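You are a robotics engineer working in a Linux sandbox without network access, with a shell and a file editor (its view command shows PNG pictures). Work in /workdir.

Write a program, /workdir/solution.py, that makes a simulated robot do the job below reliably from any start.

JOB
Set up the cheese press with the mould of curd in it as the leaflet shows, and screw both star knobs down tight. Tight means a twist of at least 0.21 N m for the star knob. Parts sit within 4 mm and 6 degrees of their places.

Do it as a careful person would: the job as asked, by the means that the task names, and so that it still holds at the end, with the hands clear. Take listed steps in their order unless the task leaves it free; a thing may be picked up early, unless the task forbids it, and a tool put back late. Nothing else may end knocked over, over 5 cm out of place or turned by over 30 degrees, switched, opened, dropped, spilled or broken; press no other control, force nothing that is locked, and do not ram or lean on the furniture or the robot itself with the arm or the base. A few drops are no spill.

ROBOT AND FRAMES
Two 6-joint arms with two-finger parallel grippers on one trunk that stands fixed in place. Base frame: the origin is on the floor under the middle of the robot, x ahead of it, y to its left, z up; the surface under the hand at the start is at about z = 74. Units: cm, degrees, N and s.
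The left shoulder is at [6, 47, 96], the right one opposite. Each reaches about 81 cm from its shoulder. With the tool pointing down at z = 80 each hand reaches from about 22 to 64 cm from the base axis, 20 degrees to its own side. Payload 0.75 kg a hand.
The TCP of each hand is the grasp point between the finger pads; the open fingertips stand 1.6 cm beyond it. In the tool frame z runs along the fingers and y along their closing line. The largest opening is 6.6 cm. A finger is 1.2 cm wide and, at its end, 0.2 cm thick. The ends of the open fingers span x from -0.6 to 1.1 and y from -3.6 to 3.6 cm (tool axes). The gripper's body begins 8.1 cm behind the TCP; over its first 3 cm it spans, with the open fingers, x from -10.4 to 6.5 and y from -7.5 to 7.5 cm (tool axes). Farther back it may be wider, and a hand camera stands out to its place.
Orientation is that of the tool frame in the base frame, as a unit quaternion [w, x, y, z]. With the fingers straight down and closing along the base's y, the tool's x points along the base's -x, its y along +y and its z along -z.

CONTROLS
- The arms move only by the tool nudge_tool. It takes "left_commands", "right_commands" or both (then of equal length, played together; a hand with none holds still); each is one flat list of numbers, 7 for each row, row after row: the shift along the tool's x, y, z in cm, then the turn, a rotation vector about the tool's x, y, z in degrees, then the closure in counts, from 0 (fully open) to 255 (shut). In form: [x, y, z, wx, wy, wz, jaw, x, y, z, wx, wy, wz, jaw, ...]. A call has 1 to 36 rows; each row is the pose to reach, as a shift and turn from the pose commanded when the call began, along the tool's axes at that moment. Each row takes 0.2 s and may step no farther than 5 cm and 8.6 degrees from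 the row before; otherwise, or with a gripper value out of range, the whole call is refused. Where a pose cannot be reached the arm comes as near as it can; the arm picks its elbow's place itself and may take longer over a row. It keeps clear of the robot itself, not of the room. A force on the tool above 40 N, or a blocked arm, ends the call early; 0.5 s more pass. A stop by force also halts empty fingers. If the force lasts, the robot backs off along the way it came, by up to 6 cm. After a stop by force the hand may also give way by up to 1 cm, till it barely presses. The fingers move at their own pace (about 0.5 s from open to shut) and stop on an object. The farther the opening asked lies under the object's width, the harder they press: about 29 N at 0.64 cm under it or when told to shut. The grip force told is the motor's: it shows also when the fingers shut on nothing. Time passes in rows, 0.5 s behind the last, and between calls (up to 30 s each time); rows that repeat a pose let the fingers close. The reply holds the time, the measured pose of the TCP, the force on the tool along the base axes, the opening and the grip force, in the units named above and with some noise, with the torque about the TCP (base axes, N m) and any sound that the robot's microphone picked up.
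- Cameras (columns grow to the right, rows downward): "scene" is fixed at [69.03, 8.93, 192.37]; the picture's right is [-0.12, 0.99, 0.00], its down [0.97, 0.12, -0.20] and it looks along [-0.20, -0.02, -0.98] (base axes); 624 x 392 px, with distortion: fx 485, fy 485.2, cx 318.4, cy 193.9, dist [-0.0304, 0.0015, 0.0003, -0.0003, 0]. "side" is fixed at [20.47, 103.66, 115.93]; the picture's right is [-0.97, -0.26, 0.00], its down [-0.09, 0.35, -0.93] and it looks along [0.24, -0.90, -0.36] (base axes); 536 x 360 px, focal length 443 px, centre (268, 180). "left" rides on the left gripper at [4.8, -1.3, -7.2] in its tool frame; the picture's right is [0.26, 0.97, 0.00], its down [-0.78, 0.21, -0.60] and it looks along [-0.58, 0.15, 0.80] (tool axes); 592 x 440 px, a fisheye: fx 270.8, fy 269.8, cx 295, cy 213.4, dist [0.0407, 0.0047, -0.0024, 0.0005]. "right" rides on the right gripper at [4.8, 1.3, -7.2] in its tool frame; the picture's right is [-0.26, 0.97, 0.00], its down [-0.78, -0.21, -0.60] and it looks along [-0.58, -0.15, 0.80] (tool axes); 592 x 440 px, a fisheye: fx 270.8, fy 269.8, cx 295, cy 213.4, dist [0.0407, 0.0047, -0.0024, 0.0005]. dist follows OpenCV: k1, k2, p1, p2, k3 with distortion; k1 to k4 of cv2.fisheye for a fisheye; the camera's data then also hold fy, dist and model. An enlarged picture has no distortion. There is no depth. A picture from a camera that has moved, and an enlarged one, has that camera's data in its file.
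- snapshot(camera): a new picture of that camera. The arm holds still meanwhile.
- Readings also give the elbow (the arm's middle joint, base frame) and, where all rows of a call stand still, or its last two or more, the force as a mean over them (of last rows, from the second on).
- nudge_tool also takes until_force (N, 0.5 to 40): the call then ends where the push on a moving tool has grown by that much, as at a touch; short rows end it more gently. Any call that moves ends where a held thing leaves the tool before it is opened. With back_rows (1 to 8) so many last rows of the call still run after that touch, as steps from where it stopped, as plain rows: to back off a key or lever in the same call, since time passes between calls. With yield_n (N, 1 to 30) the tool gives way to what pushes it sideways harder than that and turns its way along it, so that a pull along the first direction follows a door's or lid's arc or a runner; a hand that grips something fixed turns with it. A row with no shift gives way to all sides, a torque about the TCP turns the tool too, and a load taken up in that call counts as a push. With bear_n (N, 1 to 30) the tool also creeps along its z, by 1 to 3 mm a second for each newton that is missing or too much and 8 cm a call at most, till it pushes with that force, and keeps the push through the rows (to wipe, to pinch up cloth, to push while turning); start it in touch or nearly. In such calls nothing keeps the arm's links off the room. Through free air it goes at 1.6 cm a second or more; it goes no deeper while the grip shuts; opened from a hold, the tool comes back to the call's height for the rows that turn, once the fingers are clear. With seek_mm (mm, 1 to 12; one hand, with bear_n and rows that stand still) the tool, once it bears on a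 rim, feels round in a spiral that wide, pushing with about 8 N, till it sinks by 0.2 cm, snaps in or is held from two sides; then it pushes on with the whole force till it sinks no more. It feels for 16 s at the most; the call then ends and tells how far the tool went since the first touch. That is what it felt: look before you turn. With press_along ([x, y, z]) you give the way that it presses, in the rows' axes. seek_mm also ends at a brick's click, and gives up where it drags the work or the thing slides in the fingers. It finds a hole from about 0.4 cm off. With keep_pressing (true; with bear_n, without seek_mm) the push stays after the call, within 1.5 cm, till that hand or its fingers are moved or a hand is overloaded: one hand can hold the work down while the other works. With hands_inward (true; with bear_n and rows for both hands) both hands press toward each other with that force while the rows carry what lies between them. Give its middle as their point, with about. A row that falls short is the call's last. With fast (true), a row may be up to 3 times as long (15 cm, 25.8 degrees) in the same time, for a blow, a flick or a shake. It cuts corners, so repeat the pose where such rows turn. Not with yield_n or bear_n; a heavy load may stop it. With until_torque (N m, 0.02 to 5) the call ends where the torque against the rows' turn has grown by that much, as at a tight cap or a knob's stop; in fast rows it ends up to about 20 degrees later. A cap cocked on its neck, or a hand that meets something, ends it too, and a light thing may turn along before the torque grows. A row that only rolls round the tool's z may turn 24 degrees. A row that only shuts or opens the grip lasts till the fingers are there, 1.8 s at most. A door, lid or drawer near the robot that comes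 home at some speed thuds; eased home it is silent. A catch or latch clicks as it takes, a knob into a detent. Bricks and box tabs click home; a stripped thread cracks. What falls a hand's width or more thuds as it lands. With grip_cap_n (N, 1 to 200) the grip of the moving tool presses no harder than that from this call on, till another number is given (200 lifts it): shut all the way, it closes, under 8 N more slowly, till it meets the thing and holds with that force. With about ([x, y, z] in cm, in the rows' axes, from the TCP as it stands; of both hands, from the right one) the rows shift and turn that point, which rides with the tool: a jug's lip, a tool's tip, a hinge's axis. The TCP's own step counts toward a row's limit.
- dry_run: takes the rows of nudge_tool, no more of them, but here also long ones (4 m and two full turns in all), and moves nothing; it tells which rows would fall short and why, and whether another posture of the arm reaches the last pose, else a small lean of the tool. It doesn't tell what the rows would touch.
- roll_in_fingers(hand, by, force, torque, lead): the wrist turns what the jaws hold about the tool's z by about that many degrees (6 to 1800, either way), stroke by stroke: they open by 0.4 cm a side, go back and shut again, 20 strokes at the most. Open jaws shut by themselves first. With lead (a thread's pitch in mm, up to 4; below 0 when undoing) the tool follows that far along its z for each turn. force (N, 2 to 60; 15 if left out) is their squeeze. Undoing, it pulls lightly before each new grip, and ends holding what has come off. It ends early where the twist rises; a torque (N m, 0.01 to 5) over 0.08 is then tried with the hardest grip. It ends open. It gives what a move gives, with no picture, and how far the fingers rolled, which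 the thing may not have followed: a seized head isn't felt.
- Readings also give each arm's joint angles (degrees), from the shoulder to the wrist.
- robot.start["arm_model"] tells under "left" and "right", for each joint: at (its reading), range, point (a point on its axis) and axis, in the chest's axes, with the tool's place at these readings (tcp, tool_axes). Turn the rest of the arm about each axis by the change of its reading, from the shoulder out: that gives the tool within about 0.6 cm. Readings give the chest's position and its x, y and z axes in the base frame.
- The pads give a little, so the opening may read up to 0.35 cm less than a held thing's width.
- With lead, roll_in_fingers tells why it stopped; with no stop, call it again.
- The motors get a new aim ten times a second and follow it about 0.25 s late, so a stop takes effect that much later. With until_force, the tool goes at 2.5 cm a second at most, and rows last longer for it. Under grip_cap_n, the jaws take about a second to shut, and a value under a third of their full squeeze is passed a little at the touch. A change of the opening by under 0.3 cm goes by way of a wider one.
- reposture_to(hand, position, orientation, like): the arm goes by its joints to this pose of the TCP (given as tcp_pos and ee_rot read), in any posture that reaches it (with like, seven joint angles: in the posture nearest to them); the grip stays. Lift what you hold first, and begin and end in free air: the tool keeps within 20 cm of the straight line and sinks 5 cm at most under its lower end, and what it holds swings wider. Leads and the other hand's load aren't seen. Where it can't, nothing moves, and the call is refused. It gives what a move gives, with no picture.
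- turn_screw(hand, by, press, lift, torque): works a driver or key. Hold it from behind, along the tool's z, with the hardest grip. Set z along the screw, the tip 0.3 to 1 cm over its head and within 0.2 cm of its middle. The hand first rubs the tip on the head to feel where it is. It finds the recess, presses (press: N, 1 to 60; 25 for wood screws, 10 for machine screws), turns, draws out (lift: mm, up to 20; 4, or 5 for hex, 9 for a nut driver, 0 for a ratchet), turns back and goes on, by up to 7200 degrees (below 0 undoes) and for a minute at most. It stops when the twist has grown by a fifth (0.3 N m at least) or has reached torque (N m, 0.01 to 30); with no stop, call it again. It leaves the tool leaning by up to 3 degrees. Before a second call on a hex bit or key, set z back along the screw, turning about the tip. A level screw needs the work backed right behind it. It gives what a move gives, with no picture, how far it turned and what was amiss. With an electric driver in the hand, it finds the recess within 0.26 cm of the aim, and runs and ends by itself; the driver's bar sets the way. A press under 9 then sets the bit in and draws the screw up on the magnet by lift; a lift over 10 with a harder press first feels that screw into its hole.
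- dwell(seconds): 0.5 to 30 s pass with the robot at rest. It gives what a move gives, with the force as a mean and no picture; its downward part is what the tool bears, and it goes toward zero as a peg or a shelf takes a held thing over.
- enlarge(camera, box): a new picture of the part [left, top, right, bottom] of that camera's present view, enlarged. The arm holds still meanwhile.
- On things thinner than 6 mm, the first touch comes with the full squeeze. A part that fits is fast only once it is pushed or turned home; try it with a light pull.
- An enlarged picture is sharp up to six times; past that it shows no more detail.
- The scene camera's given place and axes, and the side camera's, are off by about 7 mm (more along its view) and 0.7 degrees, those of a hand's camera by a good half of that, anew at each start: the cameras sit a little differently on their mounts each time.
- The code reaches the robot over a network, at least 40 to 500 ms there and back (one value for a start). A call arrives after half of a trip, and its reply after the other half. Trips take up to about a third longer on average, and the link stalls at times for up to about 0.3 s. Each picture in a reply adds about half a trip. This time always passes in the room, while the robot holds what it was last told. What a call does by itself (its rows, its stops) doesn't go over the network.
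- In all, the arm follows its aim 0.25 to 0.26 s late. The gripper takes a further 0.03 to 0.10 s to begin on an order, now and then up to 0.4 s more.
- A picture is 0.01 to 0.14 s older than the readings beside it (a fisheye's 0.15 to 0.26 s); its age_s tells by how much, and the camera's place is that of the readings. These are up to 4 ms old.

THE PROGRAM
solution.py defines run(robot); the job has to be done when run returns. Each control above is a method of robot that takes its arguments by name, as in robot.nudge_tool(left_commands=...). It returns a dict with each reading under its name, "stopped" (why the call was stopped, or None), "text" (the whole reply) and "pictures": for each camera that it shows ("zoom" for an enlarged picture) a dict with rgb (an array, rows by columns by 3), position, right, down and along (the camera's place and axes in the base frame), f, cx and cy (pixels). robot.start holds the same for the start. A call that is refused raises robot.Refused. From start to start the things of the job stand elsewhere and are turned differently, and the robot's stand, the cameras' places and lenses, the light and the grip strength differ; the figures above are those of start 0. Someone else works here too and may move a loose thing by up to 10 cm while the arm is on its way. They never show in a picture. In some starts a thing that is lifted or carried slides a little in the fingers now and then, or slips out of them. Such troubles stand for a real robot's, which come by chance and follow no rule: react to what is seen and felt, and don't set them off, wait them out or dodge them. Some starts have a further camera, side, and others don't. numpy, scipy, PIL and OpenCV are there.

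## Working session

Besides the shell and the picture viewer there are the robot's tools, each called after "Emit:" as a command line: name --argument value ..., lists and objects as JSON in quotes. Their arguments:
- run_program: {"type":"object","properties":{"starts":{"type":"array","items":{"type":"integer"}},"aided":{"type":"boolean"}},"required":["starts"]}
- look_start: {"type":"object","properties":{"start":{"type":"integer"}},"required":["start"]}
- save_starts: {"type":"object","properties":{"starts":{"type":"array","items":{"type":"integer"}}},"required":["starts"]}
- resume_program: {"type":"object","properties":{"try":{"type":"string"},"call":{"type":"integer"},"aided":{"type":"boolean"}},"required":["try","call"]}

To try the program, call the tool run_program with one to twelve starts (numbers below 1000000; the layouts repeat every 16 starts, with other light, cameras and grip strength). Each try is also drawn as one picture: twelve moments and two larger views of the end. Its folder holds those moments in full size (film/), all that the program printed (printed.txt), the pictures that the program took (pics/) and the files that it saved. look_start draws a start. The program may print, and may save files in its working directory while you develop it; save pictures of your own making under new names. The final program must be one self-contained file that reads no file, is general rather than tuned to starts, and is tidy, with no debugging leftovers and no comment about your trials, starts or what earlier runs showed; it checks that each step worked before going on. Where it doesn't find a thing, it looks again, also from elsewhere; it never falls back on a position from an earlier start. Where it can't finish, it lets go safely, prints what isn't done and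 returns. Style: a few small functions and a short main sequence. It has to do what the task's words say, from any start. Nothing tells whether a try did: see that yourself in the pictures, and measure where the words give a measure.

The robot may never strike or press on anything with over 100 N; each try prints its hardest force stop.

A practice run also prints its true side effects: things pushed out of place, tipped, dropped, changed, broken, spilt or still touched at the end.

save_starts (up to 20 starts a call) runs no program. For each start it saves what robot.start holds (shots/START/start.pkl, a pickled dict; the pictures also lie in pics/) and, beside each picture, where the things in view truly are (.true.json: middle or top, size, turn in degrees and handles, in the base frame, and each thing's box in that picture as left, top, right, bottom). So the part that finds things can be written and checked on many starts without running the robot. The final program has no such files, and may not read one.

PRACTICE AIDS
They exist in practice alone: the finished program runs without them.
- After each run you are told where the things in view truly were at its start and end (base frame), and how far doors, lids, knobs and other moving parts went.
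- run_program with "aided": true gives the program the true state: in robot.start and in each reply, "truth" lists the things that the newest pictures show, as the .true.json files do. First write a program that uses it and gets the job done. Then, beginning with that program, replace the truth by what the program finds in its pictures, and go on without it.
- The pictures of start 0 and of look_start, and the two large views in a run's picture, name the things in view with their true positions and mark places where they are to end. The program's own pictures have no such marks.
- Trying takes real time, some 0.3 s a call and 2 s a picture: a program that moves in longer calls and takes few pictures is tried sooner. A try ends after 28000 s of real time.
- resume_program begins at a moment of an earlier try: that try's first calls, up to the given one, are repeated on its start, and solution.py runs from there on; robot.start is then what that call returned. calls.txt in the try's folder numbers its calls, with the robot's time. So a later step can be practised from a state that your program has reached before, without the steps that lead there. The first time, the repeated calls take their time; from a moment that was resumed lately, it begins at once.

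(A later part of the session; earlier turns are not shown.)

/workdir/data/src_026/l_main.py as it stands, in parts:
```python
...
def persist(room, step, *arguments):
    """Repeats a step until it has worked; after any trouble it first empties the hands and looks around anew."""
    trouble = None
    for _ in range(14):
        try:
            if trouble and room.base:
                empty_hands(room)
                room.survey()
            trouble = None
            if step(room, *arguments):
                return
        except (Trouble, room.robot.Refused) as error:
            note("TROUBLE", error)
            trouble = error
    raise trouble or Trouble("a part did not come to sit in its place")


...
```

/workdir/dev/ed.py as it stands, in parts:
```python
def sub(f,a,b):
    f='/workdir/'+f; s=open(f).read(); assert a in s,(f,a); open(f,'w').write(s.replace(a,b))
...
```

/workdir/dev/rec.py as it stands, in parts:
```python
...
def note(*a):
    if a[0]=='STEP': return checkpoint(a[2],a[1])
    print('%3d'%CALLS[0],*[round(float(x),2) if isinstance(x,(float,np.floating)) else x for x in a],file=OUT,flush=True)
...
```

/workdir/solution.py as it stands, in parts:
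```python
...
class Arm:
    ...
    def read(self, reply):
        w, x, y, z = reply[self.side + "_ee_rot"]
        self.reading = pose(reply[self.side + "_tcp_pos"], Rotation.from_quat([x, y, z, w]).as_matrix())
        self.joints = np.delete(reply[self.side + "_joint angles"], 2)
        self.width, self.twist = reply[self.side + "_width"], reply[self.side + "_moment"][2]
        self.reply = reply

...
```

```bash
cd /workdir && cat src/g_arm.py && cat dev/rec.py && cat dev/build.py
```

```text
# ---------------------------------------------------------------- the arms

UPPER_ARM, ELBOW_OFFSET, FOREARM = 30.0, 6.0, 30.0
LOWEST = np.array([-170, -100, 24, -168, 16, -170])
HIGHEST = np.array([170, 70, 160, 168, 122, 170])
OPEN = 6.6


def tool(place, yaw, lean=0):
    """A pose of the tool that points down and leans its tip out along yaw."""
    return pose(place) @ turn("z", yaw) @ turn("y", -np.asarray(lean)) @ DOWN


def slack(joints):
    """How far the joints stay from their limits, and the wrist from lying straight."""
    return np.minimum(joints - LOWEST, HIGHEST - joints).min(-1)


class Linkage:
    """The kinematics of one arm as drawn."""

    def __init__(self, shoulder):
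        self.shoulder = np.asarray(shoulder)
        self.mirror = np.array([1, 0, 0, 1, 0, 1]) * (-np.sign(shoulder[1]) - 1) + 1

    def frames(self, joints):
        """The poses of the elbow, whose x runs along the forearm, and of the tool."""
        q = np.moveaxis(joints * self.mirror, -1, 0)
        elbow = (pose(self.shoulder) @ turn("z", q[0]) @ turn("y", q[1])
                 @ shift(ELBOW_OFFSET, 0, UPPER_ARM) @ turn("y", q[2] - 90))
        wrist = elbow @ shift(FOREARM) @ turn("x", q[3]) @ turn("y", q[4]) @ turn("x", q[5])
        return elbow, wrist @ turn("y", 90) @ shift(z=HAND)

    def forward(self, joints):
        return self.frames(joints)[1]

    def inverse(self, T):
        x, y, z = np.moveaxis(T[..., :3, 3] - HAND * T[..., :3, 2] - self.shoulder, -1, 0)
        reach, upper = np.sqrt(x * x + y * y + z * z), np.hypot(UPPER_ARM, ELBOW_OFFSET)
        angle = lambda y, x: np.degrees(np.arctan2(y, x))
        corner = lambda a, b: np.degrees(np.arccos(np.clip((a * a + reach ** 2 - b * b) / (2 * a * reach), -1, 1)))
        yaw, rise = angle(y, x), angle(z, np.hypot(x, y))
        lift = 90 - rise - corner(upper, FOREARM) - angle(ELBOW_OFFSET, UPPER_ARM)
        pitch = corner(FOREARM, upper) - rise
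        H = turn("y", -pitch) @ turn("z", -yaw) @ T @ turn("y", -90)
        wrist = (angle(H[..., 1, 0], -H[..., 2, 0]), angle(np.hypot(H[..., 1, 0], H[..., 2, 0]), H[..., 0, 0]),
                 angle(H[..., 0, 1], H[..., 0, 2]))
        return np.stack([yaw, lift, pitch + 90 - lift, *wrist], -1) * self.mirror

    def lead(self, joints, way):
        """How far the commands must run ahead of joints that move this way, for friction and weight."""
        elbow, T = self.frames(joints + np.r_[np.zeros((1, 6)), np.eye(6)])
        height = (elbow @ [8.6, 0, 0, 1.22] + T @ [-1.3, 0, -6.8, 0.65])[:, 2]
        load = 5.6 * (height[0] - height[1:])
        friction = np.array([0.16, 0.0, 0.2, 0.22, 0.22, 0.2]) + abs(load) * [0, 0.185, 0.12, 0.1, 0.1, 0]
        return way * friction - load * [0, 0.22, 0.09, 0.2, 0.2, 0]


class Calibration:
    """Learns from located pictures where the tool truly is for given joint readings."""
    SPREAD = np.r_[[1.5] * 3, [0.7, 0.7, 1.0], [3.0] * 6, [0.1] * 3, [0.3] * 3]

    def __init__(self, linkage):
        self.linkage, self.errors = linkage, np.zeros(18)
        self.joints, self.poses, self.noise = np.zeros((0, 6)), np.zeros((0, 4, 4)), np.zeros((0, 6))
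        self.weights = np.zeros((0, 6))

    def rigid(self, joints, errors):
        return self.stand(errors) @ self.linkage.forward(joints + errors[6:12]) @ motion(errors[12:])

    @staticmethod
    def stand(errors):
        return shift(45, 0, TABLE) @ motion(errors[:6]) @ shift(-45, 0, -TABLE)

    def likeness(self, joints):
        return np.exp(-0.5 * ((joints[..., None, :] - self.joints) ** 2).sum(-1) / 30 ** 2)

    def add(self, joints, T, noise):
        self.joints, self.poses, self.noise = [np.r_[old[-59:], [new]] for old, new in
                                               zip((self.joints, self.poses, self.noise), (joints, T, noise))]
        misses = lambda errors: between(self.rigid(self.joints, errors), self.poses)
        local = np.array([0.1] * 3 + [0.2] * 3)
        costs = lambda errors: np.r_[(misses(errors) / np.hypot(self.noise, local)).ravel(), errors / self.SPREAD]
        self.errors = least_squares(costs, self.errors, loss="soft_l1", max_nfev=6).x
        age = 1 - 0.5 ** np.arange(len(self.joints))[::-1, None]
        noise = (self.noise / local) ** 2 + 0.6 * age
        self.weights = np.stack([np.linalg.solve(self.likeness(self.joints) + np.diag(n), m)
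                                 for n, m in zip(noise.T, misses(self.errors).T)], 1)

    def forward(self, joints):
        return self.rigid(joints, self.errors) @ motion(self.likeness(joints) @ self.weights)

    def frames(self, joints):
        return self.stand(self.errors) @ self.linkage.frames(joints + self.errors[6:12])[0], self.forward(joints)

    def rough_inverse(self, T):
        return self.linkage.inverse(inv(self.stand(self.errors)) @ T @ inv(motion(self.errors[12:]))) - self.errors[6:12]

    def inverse(self, T):
        return self.rough_inverse(T @ motion(-self.likeness(self.rough_inverse(T)) @ self.weights))


def spaced(poses, pace):
    """Picks rows out of a dense way of poses, setting out and ending gently."""
    steps = between(poses[:-1], poses[1:])
    way = np.r_[0, np.cumsum(np.maximum(norm(steps[:, :3], axis=1) / 4.2, norm(steps[:, 3:], axis=1) / 7.5))]
    count = int(way[-1] / pace + 0.8) + 1
    speeds = np.minimum(1, 0.55 + 0.45 * np.minimum(np.arange(count), np.arange(count)[::-1]))
    return np.interp(np.cumsum(speeds) / speeds.sum() * way[-1], way + 1e-9 * np.arange(len(way)), np.arange(len(way)))


class Load:
    """A held thing: its pose in the tool as it was taken and as last seen, the seat it came from and the one it is over."""

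    def __init__(self, thing, grip, thick, origin):
        self.thing, self.taken, self.grip, self.thick = thing, grip, grip, thick
        self.origin = self.over = origin


class Arm:
    """One arm, moved in true poses."""

    def __init__(self, robot, side):
        self.robot, self.side = robot, side
        self.linkage = Linkage(np.add(robot.start["arm_model"][side]["point"][1], robot.start["chest position"]))
        self.calibration = Calibration(self.linkage)
        self.read(robot.start)
        self.command, self.jaw = None, 0.0
        self.mount = inv(self.reading) @ View(robot.start["pictures"][side]).pose
        self.trim, self.load = np.zeros((2, 6)), None

    def read(self, reply):
        w, x, y, z = reply[self.side + "_ee_rot"]
        self.reading = pose(reply[self.side + "_tcp_pos"], Rotation.from_quat([x, y, z, w]).as_matrix())
        self.joints = np.delete(reply[self.side + "_joint angles"], 2)
        self.width, self.twist = reply[self.side + "_width"], reply[self.side + "_moment"][2]
        self.reply = reply

    @property
    def pose(self):
        return self.calibration.forward(self.joints)

    @property
    def at_shoulder_height(self):
        return abs(self.pose[2, 3] - self.linkage.shoulder[2] - 2) < 4.5

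    @property
    def holding(self):
        return bool(self.load) and 0.5 * self.load.thick - 0.03 < self.width < self.load.thick + 0.6

    def send(self, commands, **options):
        """Plays commanded poses as rows; tells whether they ran to their end."""
        for first in range(0, len(commands), 36):
            rows = between(self.command, commands[first:first + 36])
            rows = np.c_[rows, np.full(len(rows), self.jaw)].ravel().tolist()
            self.read(self.robot.nudge_tool(**{self.side + "_commands": rows}, **options))
            self.command = commands[first:first + 36][-1]
            if self.reply["stopped"]:
                self.anchor()
                return False
        return True

    def rest(self):
        self.send(np.array([self.command] * 2))

    def open_to(self, width):
        self.jaw = float(np.clip(255 * (1 - width / OPEN), 0, 255))
        self.rest()

    def dip(self, depth):
        """Sinks by the shoulder alone, straight down at the shoulder's height, while friction holds the other joints."""
        way, start = np.array([0, np.sign(depth), 0, 0, 0, 0]), self.linkage.inverse(self.command)
        angle = np.degrees(depth / norm(self.pose[:2, 3] - self.linkage.shoulder[:2]))
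        goal = np.where(way, self.joints + angle + self.linkage.lead(self.joints, way) + self.trim[int(depth < 0)], start)
        goal[1] = (max if depth > 0 else min)(goal[1], start[1] + angle / 2)
        self.send(self.linkage.forward(np.r_[np.linspace(start, goal, int(abs(depth)) + 4)[1:], [goal]]))

    def anchor(self):
        """Makes the commanded pose known: it is the one that keeps the arm where it is."""
        T = self.linkage.forward(self.joints + self.linkage.lead(self.joints, 0))
        x, y, z, w = Rotation.from_matrix(T[:3, :3]).as_quat().tolist()
        self.read(self.robot.reposture_to(hand=self.side, position=T[:3, 3].tolist(), orientation=[w, x, y, z],
                                          like=np.insert(self.joints, 2, 0).tolist()))
        self.command = T

    def follow(self, path, pace=1.0, free=True, rest=1, **options):
        """Moves along a dense path of joint angles, with commands that make up for friction."""
        path = np.r_[[self.joints], path]
        index = spaced(self.linkage.forward(path), pace)
        path = np.stack([np.interp(np.r_[0, index], np.arange(len(path)), column) for column in path.T], 1)
        lead, commands = self.linkage.inverse(self.command) - self.joints, []
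        for k in range(1, len(path)):
            change = path[min(k + 1, len(path) - 1)] - path[k - 1] if len(path) > 4 else path[-1] - path[0]
            moving, way = abs(change) > 0.07, np.sign(change)
            trim = np.where(way > 0, *self.trim)
            lead = np.where(moving, self.linkage.lead(path[k], way) + trim, lead)
            commands.append(path[k] + lead)
        commands = fill_in(self.command, self.linkage.forward(np.array(commands + commands[-1:] * rest)))
        if not self.send(commands, **options):
            return False
        if free:
            miss = np.clip(path[-1] - self.joints, -0.6, 0.6) * moving
            self.trim = np.clip(self.trim + 0.3 * miss * [way > 0, way < 0], -1, 1)
        return True

    def line(self, goal, start=None):
        """The joint angles along the straight way to a pose."""
        start = self.pose if start is None else start
        step = between(start, goal)
        count = int(max(norm(step[:3]), norm(step[3:]) / 2)) + 2
        return self.calibration.inverse(start @ motion(np.linspace(0, 1, count)[1:, None] * step))

    def move(self, goal, pace=1.0, **options):
        path = self.line(goal)
        if slack(path).min() < -6:
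            raise Trouble("a pose is out of reach")
        return self.follow(path, pace, **options)

    def miss(self, goal, point=np.eye(4)):
        """The shift and turn, along the base axes, that a point of the tool lacks to the goal."""
        here, there = self.pose @ point, goal @ point
        return as_step(pose(there[:3, 3] - here[:3, 3], there[:3, :3] @ here[:3, :3].T))

    def settle(self, goal, point=np.eye(4), level=0.07, height=0.25):
        """Takes out what friction has left of the way to a pose; asks for less when that takes long."""
        for ease in np.maximum(np.arange(-1, 11) / 3, 1):
            miss, pivot = self.miss(goal, point), pose((self.command @ point)[:3, 3])
            if norm(miss[3:]) > 2.5 * ease or abs(miss[2]) > height * ease and not self.at_shoulder_height:
                self.move(goal, 0.5, free=False)
            elif abs(miss[2]) > height * ease:
                self.dip(-miss[2])
            elif norm(miss[:2]) > level * ease or abs(miss[5]) > 6 * level * ease:
                self.send(np.array([pivot @ motion(miss * [0.9, 0.9, 0, 0, 0, 0.9]) @ inv(pivot) @ self.command] * 2))
            else:
                return


def fill_in(start, poses):
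    """Adds poses wherever a step is too long for one row."""
    result = []
    for before, after in zip([start, *poses], poses):
        step = between(before, after)
        count = int(max(norm(step[:3]) / 4.9, norm(step[3:]) / 8.4)) + 1
        result += [before @ motion(step * (k + 1) / count) for k in range(count)]
    return np.array(result)


import pickle, time, traceback
np.set_printoptions(precision=2,suppress=True,linewidth=200)
LOG=[]; OUT=open('log.txt','w'); CALLS=[0]
def note(*a):
    if a[0]=='STEP': return checkpoint(a[2],a[1])
    print('%3d'%CALLS[0],*[round(float(x),2) if isinstance(x,(float,np.floating)) else x for x in a],file=OUT,flush=True)
class Rec:
    def __init__(s,robot): s.r=robot; s.start=robot.start; s.Refused=robot.Refused; s.keep('start',{},robot.start)
    def keep(s,n,k,r):
        d={a:b for a,b in r.items() if a not in('pictures','arm_model')}
        d['pictures']={c:{a:b for a,b in p.items() if a!='rgb'} for c,p in r.get('pictures',{}).items()}
        LOG.append((n,k,d))
    def __getattr__(s,n):
        def f(**k):
            t=time.time(); r=getattr(s.r,n)(**k); CALLS[0]+=1; r['wall']=time.time()-t; s.keep(n,k,r)
            if r.get('stopped'): note('STOPPED',n,r['stopped'])
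            for l in r.get('text','').splitlines():
                if 'sound' in l or 'short' in l or 'heard' in l: note('TEXT',l[:200])
            return r
        return f
def spy(owner,name,after):
    f=owner[name] if isinstance(owner,dict) else getattr(owner,name)
    def g(*a,**k):
        r=f(*a,**k); after(r,*a,**k); return r
    owner.__setitem__(name,g) if isinstance(owner,dict) else setattr(owner,name,g)
SHAPES={id(k.shape):n for n,k in KINDS.items()}; FITS=[]
def _fit(r,s,bodies,spread,frame,views,others=()):
    n=SHAPES.get(id(bodies[0][0]),'fingers')
    if len(views)<6 or n=='base':
        note('  fit',n,'match',s.match,'n',s.count,'moved',between(frame,s.change@frame),'sd',np.sqrt(np.diag(s.covariance)))
        FITS.append((CALLS[0],n,bodies[0][1],s.pose,[v.pose for v in views]))
spy(Fit,'__init__',_fit)
_add=Calibration.add
def add(s,j,T,noise):
    m=between(s.forward(j),T); _add(s,j,T,noise); note('  calib miss',m,'left',between(s.forward(j),T),'noise',noise[[0,3]])
Calibration.add=add
spy(TableMap,'locate',lambda r,s,v,rough: r is None and note('  locate failed',rough))
spy(Arm,'settle',lambda r,s,goal,point=np.eye(4),*a,**k: note('  settled',s.miss(goal,point)))
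spy(Arm,'move',lambda r,s,goal,*a,**k: note('  moved',s.miss(goal,s.load.grip if s.load else np.eye(4)),'F',s.reply[s.side+'_contact_force']))
spy(Arm,'open_to',lambda r,s,w: note('  jaw',w,'->',s.width))
spy(Survey,'find',lambda r,s,k,*a: r[0]<1.75 and note('  find',k.name,r[0],r[1] and r[1].pose[:3,3]))
spy(Room,'search',lambda r,s,*a: note('survey',' '.join('%s(%.1f,%.1f,%.1f,%.0f)'%(t.name.split()[-1][:4],*t.pose[:3,3],heading(t.pose)) for t in s.things)))
spy(globals(),'plan_move',lambda p,*a: note('PLAN',p.thing.name,p.thing.pose[:3,3],p.arm.side,'lean',180-slant(p.grip),'cost',p.cost,'grip',p.grip[:3,3],'to',p.seat.pose[:3,3]))
spy(globals(),'lower',lambda r,arm,seat: note('LOWER',r,(arm.pose@arm.load.grip-seat.pose)[:3,3],'elbow',arm.joints[2],'F',arm.reply[arm.side+'_contact_force'][2]))
spy(globals(),'put',lambda r,room,arm,seat,*a: (note('PUT',sum(t.seated for t in room.things)),tell(seat)))
class Pk(pickle.Pickler):
    def persistent_id(s,o):
        if isinstance(o,Rec): return ('robot',0)
        if isinstance(o,TableMap): return ('map',0)
        if isinstance(o,Kind): return ('kind',o.name)
        if isinstance(o,Shape): return ('shape',SHAPES[id(o)])
        if isinstance(o,type) and globals().get(o.__name__) is o and o.__module__==Room.__module__: return ('class',o.__name__)
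def checkpoint(room,tag='',**more):
    room.scene.rgb=None
    for a in room.arms: a.reply={k:v for k,v in a.reply.items() if k!='pictures'}
    Pk(open('state%d.pkl'%CALLS[0],'wb')).dump((room,more)); note('CHECKPOINT',CALLS[0],tag)
    if not hasattr(room.map,'saved'): room.map.saved=1; np.save('map.npy',np.float16(room.map.grain))
def restore(robot,folder,call):
    m=TableMap.__new__(TableMap); m.grain=np.float32(np.load(f'/workdir/runs/{folder}/map.npy'))
    class U(pickle.Unpickler):
        def persistent_load(s,p): return robot if p[0]=='robot' else m if p[0]=='map' else KINDS[p[1]] if p[0]=='kind' else KINDS[p[1]].shape if p[0]=='shape' else globals()[p[1]]
    CALLS[0]=call; return U(open(f'/workdir/runs/{folder}/state{call}.pkl','rb')).load()[0]
main=run
def run(robot):
    robot=Rec(robot)
    try: main(robot)
    except Exception: note(traceback.format_exc()); print(traceback.format_exc()[-300:])
    finally: pickle.dump((LOG,FITS),open('log.pkl','wb')); note('cpu',time.process_time(),'sim',max(r.get('time',0) for _,_,r in LOG))
def truths(): return next((r['truth'] for _,_,r in LOG[::-1] if 'truth' in r),[])
def tell(seat):
    T=[t for t in truths() if norm(np.subtract(t['centre'],seat.pose[:3,3])*[1,1,.3])<3.5]
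    if T: note('TRUTH',[(t['name'].split()[-1],t['centre'],t['yaw'],t['tilt']) for t in T])
import glob,sys,re
src=''.join(open(f).read() for f in sorted(glob.glob('/workdir/src/*.py')))
open('/workdir/dev/lib.py','w').write(src+'\ndef note(*a): pass\n')
if sys.argv[1:]==['-']:
    src=re.sub(r'(?m)^ *note\(.*\n','',src); assert 'note(' not in src
    open('/workdir/solution.py','w').write(src.rstrip('\n')+'\n')
elif len(sys.argv)>1:
    open('/workdir/solution.py','w').write(src.rstrip('\n')+'\n\n\n'+''.join(open('/workdir/dev/'+a).read() for a in sys.argv[1:]))
```

```bash
cd /workdir && cat src/c_parts.py && cat dev/t_plan4.py dev/t_plan5.py
```

```text
# ---------------------------------------------------------------- the parts; x is the long side, z = 0 the foot

PLATE_TOP, ROD_TOP, ROD_SPAN = 2.95, 22.5, 10.0
SIDES = (-1, 1)


def base_shape():
    shape = Shape(0.4).box(12.97, 7.97, 0.4, PLATE_TOP, 0.2)
    for k in SIDES:
        at = (k * ROD_SPAN, 0)
        shape.round(0.89, PLATE_TOP, 3.4, at=at, seen="high side").round(0.37, 3.4, ROD_TOP - 0.1, at=at, seen="side")
        shape.round(0.37, ROD_TOP - 0.1, ROD_TOP, 0.31, at=at, seen="high")
        for at in ((4 * k, 5.95), (4 * k, -5.95), (7.45 * k, 0)):
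            shape.round(0.4, PLATE_TOP, 3.6, at=at, seen="side").round(0.4, 3.6, 4.15, 0.12, at=at, seen="side high")
    return shape


def grid_shape():
    shape = Shape(0.4).box(6.55, 5.05, 0, 0.7)
    for k in SIDES:
        shape.box(0.22, 1.5, 0.7, 4.18, at=(5.88 * k, 0), seen="high side")
        for at in ((3.25 * k, 3.25), (3.25 * k, -3.25)):
            shape.round(0.4, 0.7, 1.4, at=at, seen="side").round(0.4, 1.4, 2.1, 0.1, at=at, seen="")
    for k in range(-4, 5, 2):
        shape.outline(1.1 * k, 0, 0.7, 0.195, 4.0, 0)
    return shape


def knob_shape():
    shape = Shape(0.12).round(0.9, 0, 1.1, seen="low side").round(1.44, 1.1, 2.1, seen="")
    angle = np.radians(np.arange(0, 361, 5))
    rim = (1.6 + 0.142 * np.cos(6 * angle))[:, None] * np.c_[np.cos(angle), np.sin(angle)]
    for z in (1.1, 2.1):
        shape.wire(np.c_[rim, 0 * angle + z])
    for lobe in rim[:-1:12]:
        shape.round(0.45, 1.1, 2.1, at=lobe * (1 - 0.45 / 1.742), seen="")
    return shape


def spring_shape():
    shape = Shape(0.15, detail=0.035).round(0.75, 0.15, 3.1, wall=0.18, seen="side")
    angle = np.radians(np.arange(0, 361, 10))
    for z in (0.2, 3.07):
        shape.wire(np.c_[0.655 * np.cos(angle), 0.655 * np.sin(angle), 0 * angle + z], 0.095)
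    return shape


def bar_shape():
    shape = Shape(0.3).box(12, 2.01, 0, 1.97)
    shape.spacing = 0.08
    return shape.ring(0.48, 1.97, (ROD_SPAN, 0)).ring(0.48, 1.97, (-ROD_SPAN, 0))


def board_shape():
    shape = Shape(0.4).box(5.5, 8, 0, 0.8)
    for k in SIDES:
        shape.round(0.9, 0.8, 1.8, at=(2.5 * k, -0.5), seen="side")
        shape.round(0.36, 0.8, 2.4, at=(2.5 * k, -5.5), seen="side high")
    return shape


@lru_cache(maxsize=64)
def finger_shape(width):
    """The two fingers in the tool's frame, without their roots."""
    shape = Shape(0.25)
    for k in SIDES:
        shape.taper((-0.13, k * (width / 2 + 1.56), -3.5, 1.89, 1.0, 0), (0.35, k * (width / 2 + 0.05), 1.6, 0.5, 0.05, 0),
                    seen="high side")
    return shape


@lru_cache(maxsize=64)
def palm_shape(width, side):
    """The roots of the fingers, the rail, the cameras and the wrist."""
    shape = Shape(1.0).box(2.4, 7.5, -11.1, -8.1).box(3.2, 3.2, -HAND - 2, -11.1, 1.5)
    for k in SIDES:
        shape.taper((0.1, k * (width / 2 + 1.9), -5.0, 2.6, 1.15, 0), (-0.1, k * (width / 2 + 1.56), -3.4, 1.95, 1.0, 0))
        shape.box(2.7, 1.15, -8.1, -5.0, 0.3, (0.15, k * (width / 2 + 1.9)))
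    return shape.box(1.4, 1.3, -10.0, -7.1, at=(5.2, -1.4 if side == "left" else 1.4)).box(2.6, 2.3, -14, -8.1, at=(-7.9, 0))


HAND = 19.97
FOREARM_SHAPE = Shape(1.5).box(17, 3.2, -3.2, 3.2, 1.0, (15, 0))
BASE, GRID, KNOB, SPRING, BAR, BOARD = base_shape(), grid_shape(), knob_shape(), spring_shape(), bar_shape(), board_shape()
PAN = Shape(0.4).box(6.96, 5.48, 0, 2.37, 0.6, wall=0.24, seen="low high").box(6.8, 5.3, 0, 0.25, 0.6, seen="")
MOULD = Shape(0.3).round(4.1, 0, 7.2, wall=0.32).round(3.75, 0, 5.1, seen="")
FOLLOWER = Shape(0.25).round(3.6, 0, 0.69).round(1.05, 0.69, 3.8, seen="high side").round(1.05, 3.8, 4, 0.92, seen="high")
BLOCK, BORE = Shape(0.25).round(2.4, 0, 5.55), Shape(0.1).ring(1.15, 0)
WASHER = Shape(0.12).round(1.4, 0.04, 0.45, seen="low side").round(1.4, 0.45, 0.5, 1.36, seen="high").ring(0.57, 0.5)
LEAFLET = Shape(1.0).taper((9.6, 0, 0, 9.6, 21, 0), (13.6, 0, 26.5, 0.2, 21, 0), seen="low side")
STAND = Shape(2.0).box(8.6, 61, 0, 10, at=(8.6, 0))
SPINS = np.arange(0, 360, 15)


class Kind:
    """A kind of thing: its shape, its looks from above, and the ways to hold it.

    `period` is the turn after which it looks the same, 0 if it is round. `colour` is that of
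    its `face` (half sides, corner radius, height) against the table.
    """

    def __init__(self, name, shape, period, colour, face, *ways):
        self.name, self.shape, self.period, self.colour, self.face = name, shape, period, colour, face
        self.holds = np.array(sum(ways, []), float)
        self.radius = norm(shape.half[:2]) if period > 60 else shape.half[0]


def holds(places, thick, beyond=0.8, effort=0):
    """Places for the pads (x, y, z, heading), where the thing is so thick and the fingertips reach so far beyond."""
    return [(*place, thick, beyond, effort) for place in places]


def all_round(height, spins=SPINS):
    return [(0, 0, height, spin) for spin in spins]


def along(xs, ys, height):
    return [(x, y, height, spin) for x in xs for y in ys for spin in (0, 180)]


def across(xs, ys, height):
    return [(x, y, height, spin) for x in xs for y in ys for spin in (90, 270)]


KINDS = {kind.name: kind for kind in (
    Kind("base", BASE, 180, (-0.36, -0.34, 0.42), (13, 8, 0.2, PLATE_TOP)),
    Kind("stand", STAND, 360, (-1.2, -0.3, 0.4), (8.6, 61, 0, 10)),
    Kind("leaflet", LEAFLET, 360, (0.35, -0.33, 0.42), (7, 21, 0, 6.2)),
    Kind("peg board", BOARD, 360, (-0.72, 0.02, -0.08), (5.5, 8, 0, 0.8)),
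    Kind("draining grid", GRID, 180, (-0.42, -0.82, 0.77), (6.55, 5.05, 0, 0.7),
         holds(across([-5.88, 5.88], [0], 3.1), 0.5, 1.0), holds(across([-5.88, 5.88], [-0.7, 0.7], 3.2), 0.5, 0.7, 12),
         holds(along([-5.88, 5.88], [0], 3.3), 3.0, 0.8, 30)),
    Kind("follower", FOLLOWER, 0, (-0.44, -0.98, 0.85), (3.6, 3.6, 3.6, 0.7), holds(all_round(3.0), 2.2)),
    Kind("whey pan", PAN, 180, (0.25, -0.29, 0.3), (7, 5.5, 0.6, 2.0),
         holds(along([-3, 0, 3], [-5.36, 5.36], 1.75) + across([-6.85, 6.85], [-2.5, 0, 2.5], 1.75), 0.3)),
    Kind("cross bar", BAR, 180, (0.23, -0.2, 0.14), (12, 2, 0, 2), holds(along(range(-6, 7, 2), [0], 1.3), 4.0, 0.7)),
    Kind("mould", MOULD, 0, (0.08, -0.34, 0.25), (4.1, 4.1, 4.1, 4.2),
         holds([(*carry(turn("z", spin), [3.95, 0, 6.55]), spin + 90 * k) for spin in SPINS for k in SIDES], 0.3)),
    Kind("pressing block", BLOCK, 0, (0.28, -0.21, 0.19), (2.4, 2.4, 2.4, 4.2),
         holds(all_round(4.2), 4.8, 1.0), holds(all_round(4.9), 4.8, 0.4, 15)),
    Kind("star knob", KNOB, 60, (-1.08, -0.23, 0.35), (1.5, 1.5, 1.5, 2.1),
         holds(all_round(1.6, range(0, 360, 60)), 3.1, 0.6), holds(all_round(1.6, range(30, 360, 60)), 3.5, 0.6, 200)),
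    Kind("washer", WASHER, 0, (-0.45, -0.09, -0.8), (1.4, 1.4, 1.4, 0.5),
         holds(all_round(0.2), 2.8, 0.5), holds(all_round(0.15), 2.8, 0.0, 10)),
    Kind("spring", SPRING, 0, (0.0, -0.27, 0.35), (0.8, 0.8, 0.8, 1.7),
         holds(all_round(2.2), 1.6), holds(all_round(2.6), 1.6, 0.6, 15)))}
FALLEN_TILTS = {"pressing block": [90], "star knob": [57], "washer": [25, 50]}


class Thing:
    """One thing in the room. It is `seated` once it has its place in the press; `entry` is how deep it is in its guides."""

    def __init__(self, kind, place):
        self.kind, self.name, self.shape, self.pose = kind, kind.name, kind.shape, place
        self.seated, self.entry = kind.name == "base", 0.0

    @property
    def middle(self):
        return pose(carry(self.pose, self.shape.middle))

    @property
    def fallen(self):
        return slant(self.pose) > 10

    def spread(self, shifted, turned):
        """How far it may be off where it rests, along and about the base axes."""
        if self.fallen:
            return [shifted, shifted, shifted / 3, 2 * turned, 2 * turned, 3 * turned]
        return [shifted, shifted, 0, 0, 0, turned * {0: 0, 60: 3}.get(self.kind.period, 1)]


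"""synthetic layouts: t_plan4.py first count"""
from t_plan import *
import collections
R=[fake_room(s) for s in range(16)]
def gaps(room):
    L=[t for t in room.things if t.name!='washer']
    return sorted(min(clearance(t.shape,t.pose[None],o.shape,o.pose,6)[0] for o in L if o is not t) for t in L)
def synth(seed):
    rng=np.random.default_rng(seed); room=fake_room(0)
    while True:
        donor=R[rng.integers(16)]; y=rng.uniform(-15,15)
        base=Thing(KINDS['base'],shift(rng.uniform(40,54),y,74)@turn('z',rng.choice([rng.uniform(-40,40),rng.uniform(75,105),rng.uniform(0,180)],p=[.4,.4,.2])))
        things=[base]+[Thing(t.kind,t.pose.copy()) for t in donor.named('leaflet')]
        if not donor.named('leaflet'): things.append(Thing(KINDS['leaflet'],shift(73,rng.uniform(-20,15),74)))
        if clearance(BASE,base.pose[None],LEAFLET,things[1].pose,3)[0]<2.5: continue
        for name in ['peg board','cross bar','draining grid','whey pan','mould','follower','pressing block','spring','spring','star knob','star knob']:
            for _ in range(300):
                d=R[rng.integers(16)]; c=d.named(name)
                if not c: continue
                t=c[rng.integers(len(c))]; spin=rng.normal()*(4 if name=='peg board' else 15)
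                T=shift(*rng.normal(size=2)*4+[0,(y-d.base.pose[1,3])*.8],74-t.pose[2,3])@t.pose@turn('z',spin)
                r=min(norm(T[:2,3]-[6,k*47]) for k in (-1,1))
                if r>(63 if name=='peg board' else 72) or abs(T[1,3])>62 or not 20<T[0,3]<78: continue
                if all(clearance(t.shape,T[None],o.shape,o.pose,3)[0]>(2.5 if o is base else 1.5) for o in things+[room.stand]): break
            else: break
            things.append(Thing(t.kind,T))
            if name=='peg board': things+=[Thing(KINDS['washer'],T@shift(2.5*k,-.5,1.8)) for k in SIDES]
        else: break
    room.things,room.base=things,base; return room
if __name__=='__main__':
    if len(sys.argv)<2:
        for r in R: print(np.round(gaps(r)[:8],1),[np.round(t.pose[:2,3]) for t in r.named('leaflet')],[round(min(norm(t.pose[:2,3]-[6,k*47]) for k in(-1,1))) for t in r.loose()])
    else:
        for s in range(int(sys.argv[1]),int(sys.argv[1])+int(sys.argv[2])):
            room=synth(s); dry(room,'%d (%.0f,%.0f,%.0f)'%(s,*room.base.pose[:2,3],heading(room.base.pose)))
from t_plan4 import *
for s,name in ((22,'cross bar'),(135,'star knob')):
    room=synth(s); print(s,[(t.name,*np.round(t.pose[:2,3]),round(heading(t.pose))) for t in room.things])
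    for t in room.named(name):
        print(name,t.pose[:2,3],'taking',[Plan(v).cost for v in takings(room,t)],'raw',[v.costs.min() for v in takings(room,t)])
    _,xs,h,e=[q for q in STEPS if q[0]==name][0]
    for x in xs:
        seat=Seat(shift(x,0,h),e,room.base); spins,swing=((0,180) if t.kind.period==180 else SPINS),SWINGS[0]*(name=='star knob')
        print(' seat',seat.pose[:3,3],[Plan(v).cost for v in visits(room,t,seat,spins,swing)])
```

```bash
cd /workdir && cat dev/ed.py && python3 - <<'E'
import sys; sys.path.insert(0,'dev')
from ed import *
sub('src/l_main.py','''            note("TROUBLE", error)
''','''            note("TROUBLE", error)
            print(f"Setback: {error}.")
''')
E
python3 dev/build.py rec.py && python3 -c "import ast;ast.parse(open('solution.py').read())"; df -h /workdir | tail -1; free -m
```

```text
def sub(f,a,b):
    f='/workdir/'+f; s=open(f).read(); assert a in s,(f,a); open(f,'w').write(s.replace(a,b))
def cut(f,a,b,new):
    f='/workdir/'+f; s=open(f).read(); i=s.index(a); j=s.index(b,i) if b else len(s); open(f,'w').write(s[:i]+new+s[j:])
/dev/vda        252G  5.7G   76G   7% /
               total        used        free      shared  buff/cache   available
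Mem:            3984         396        3483          13         360        3588
Swap:              0           0           0
```

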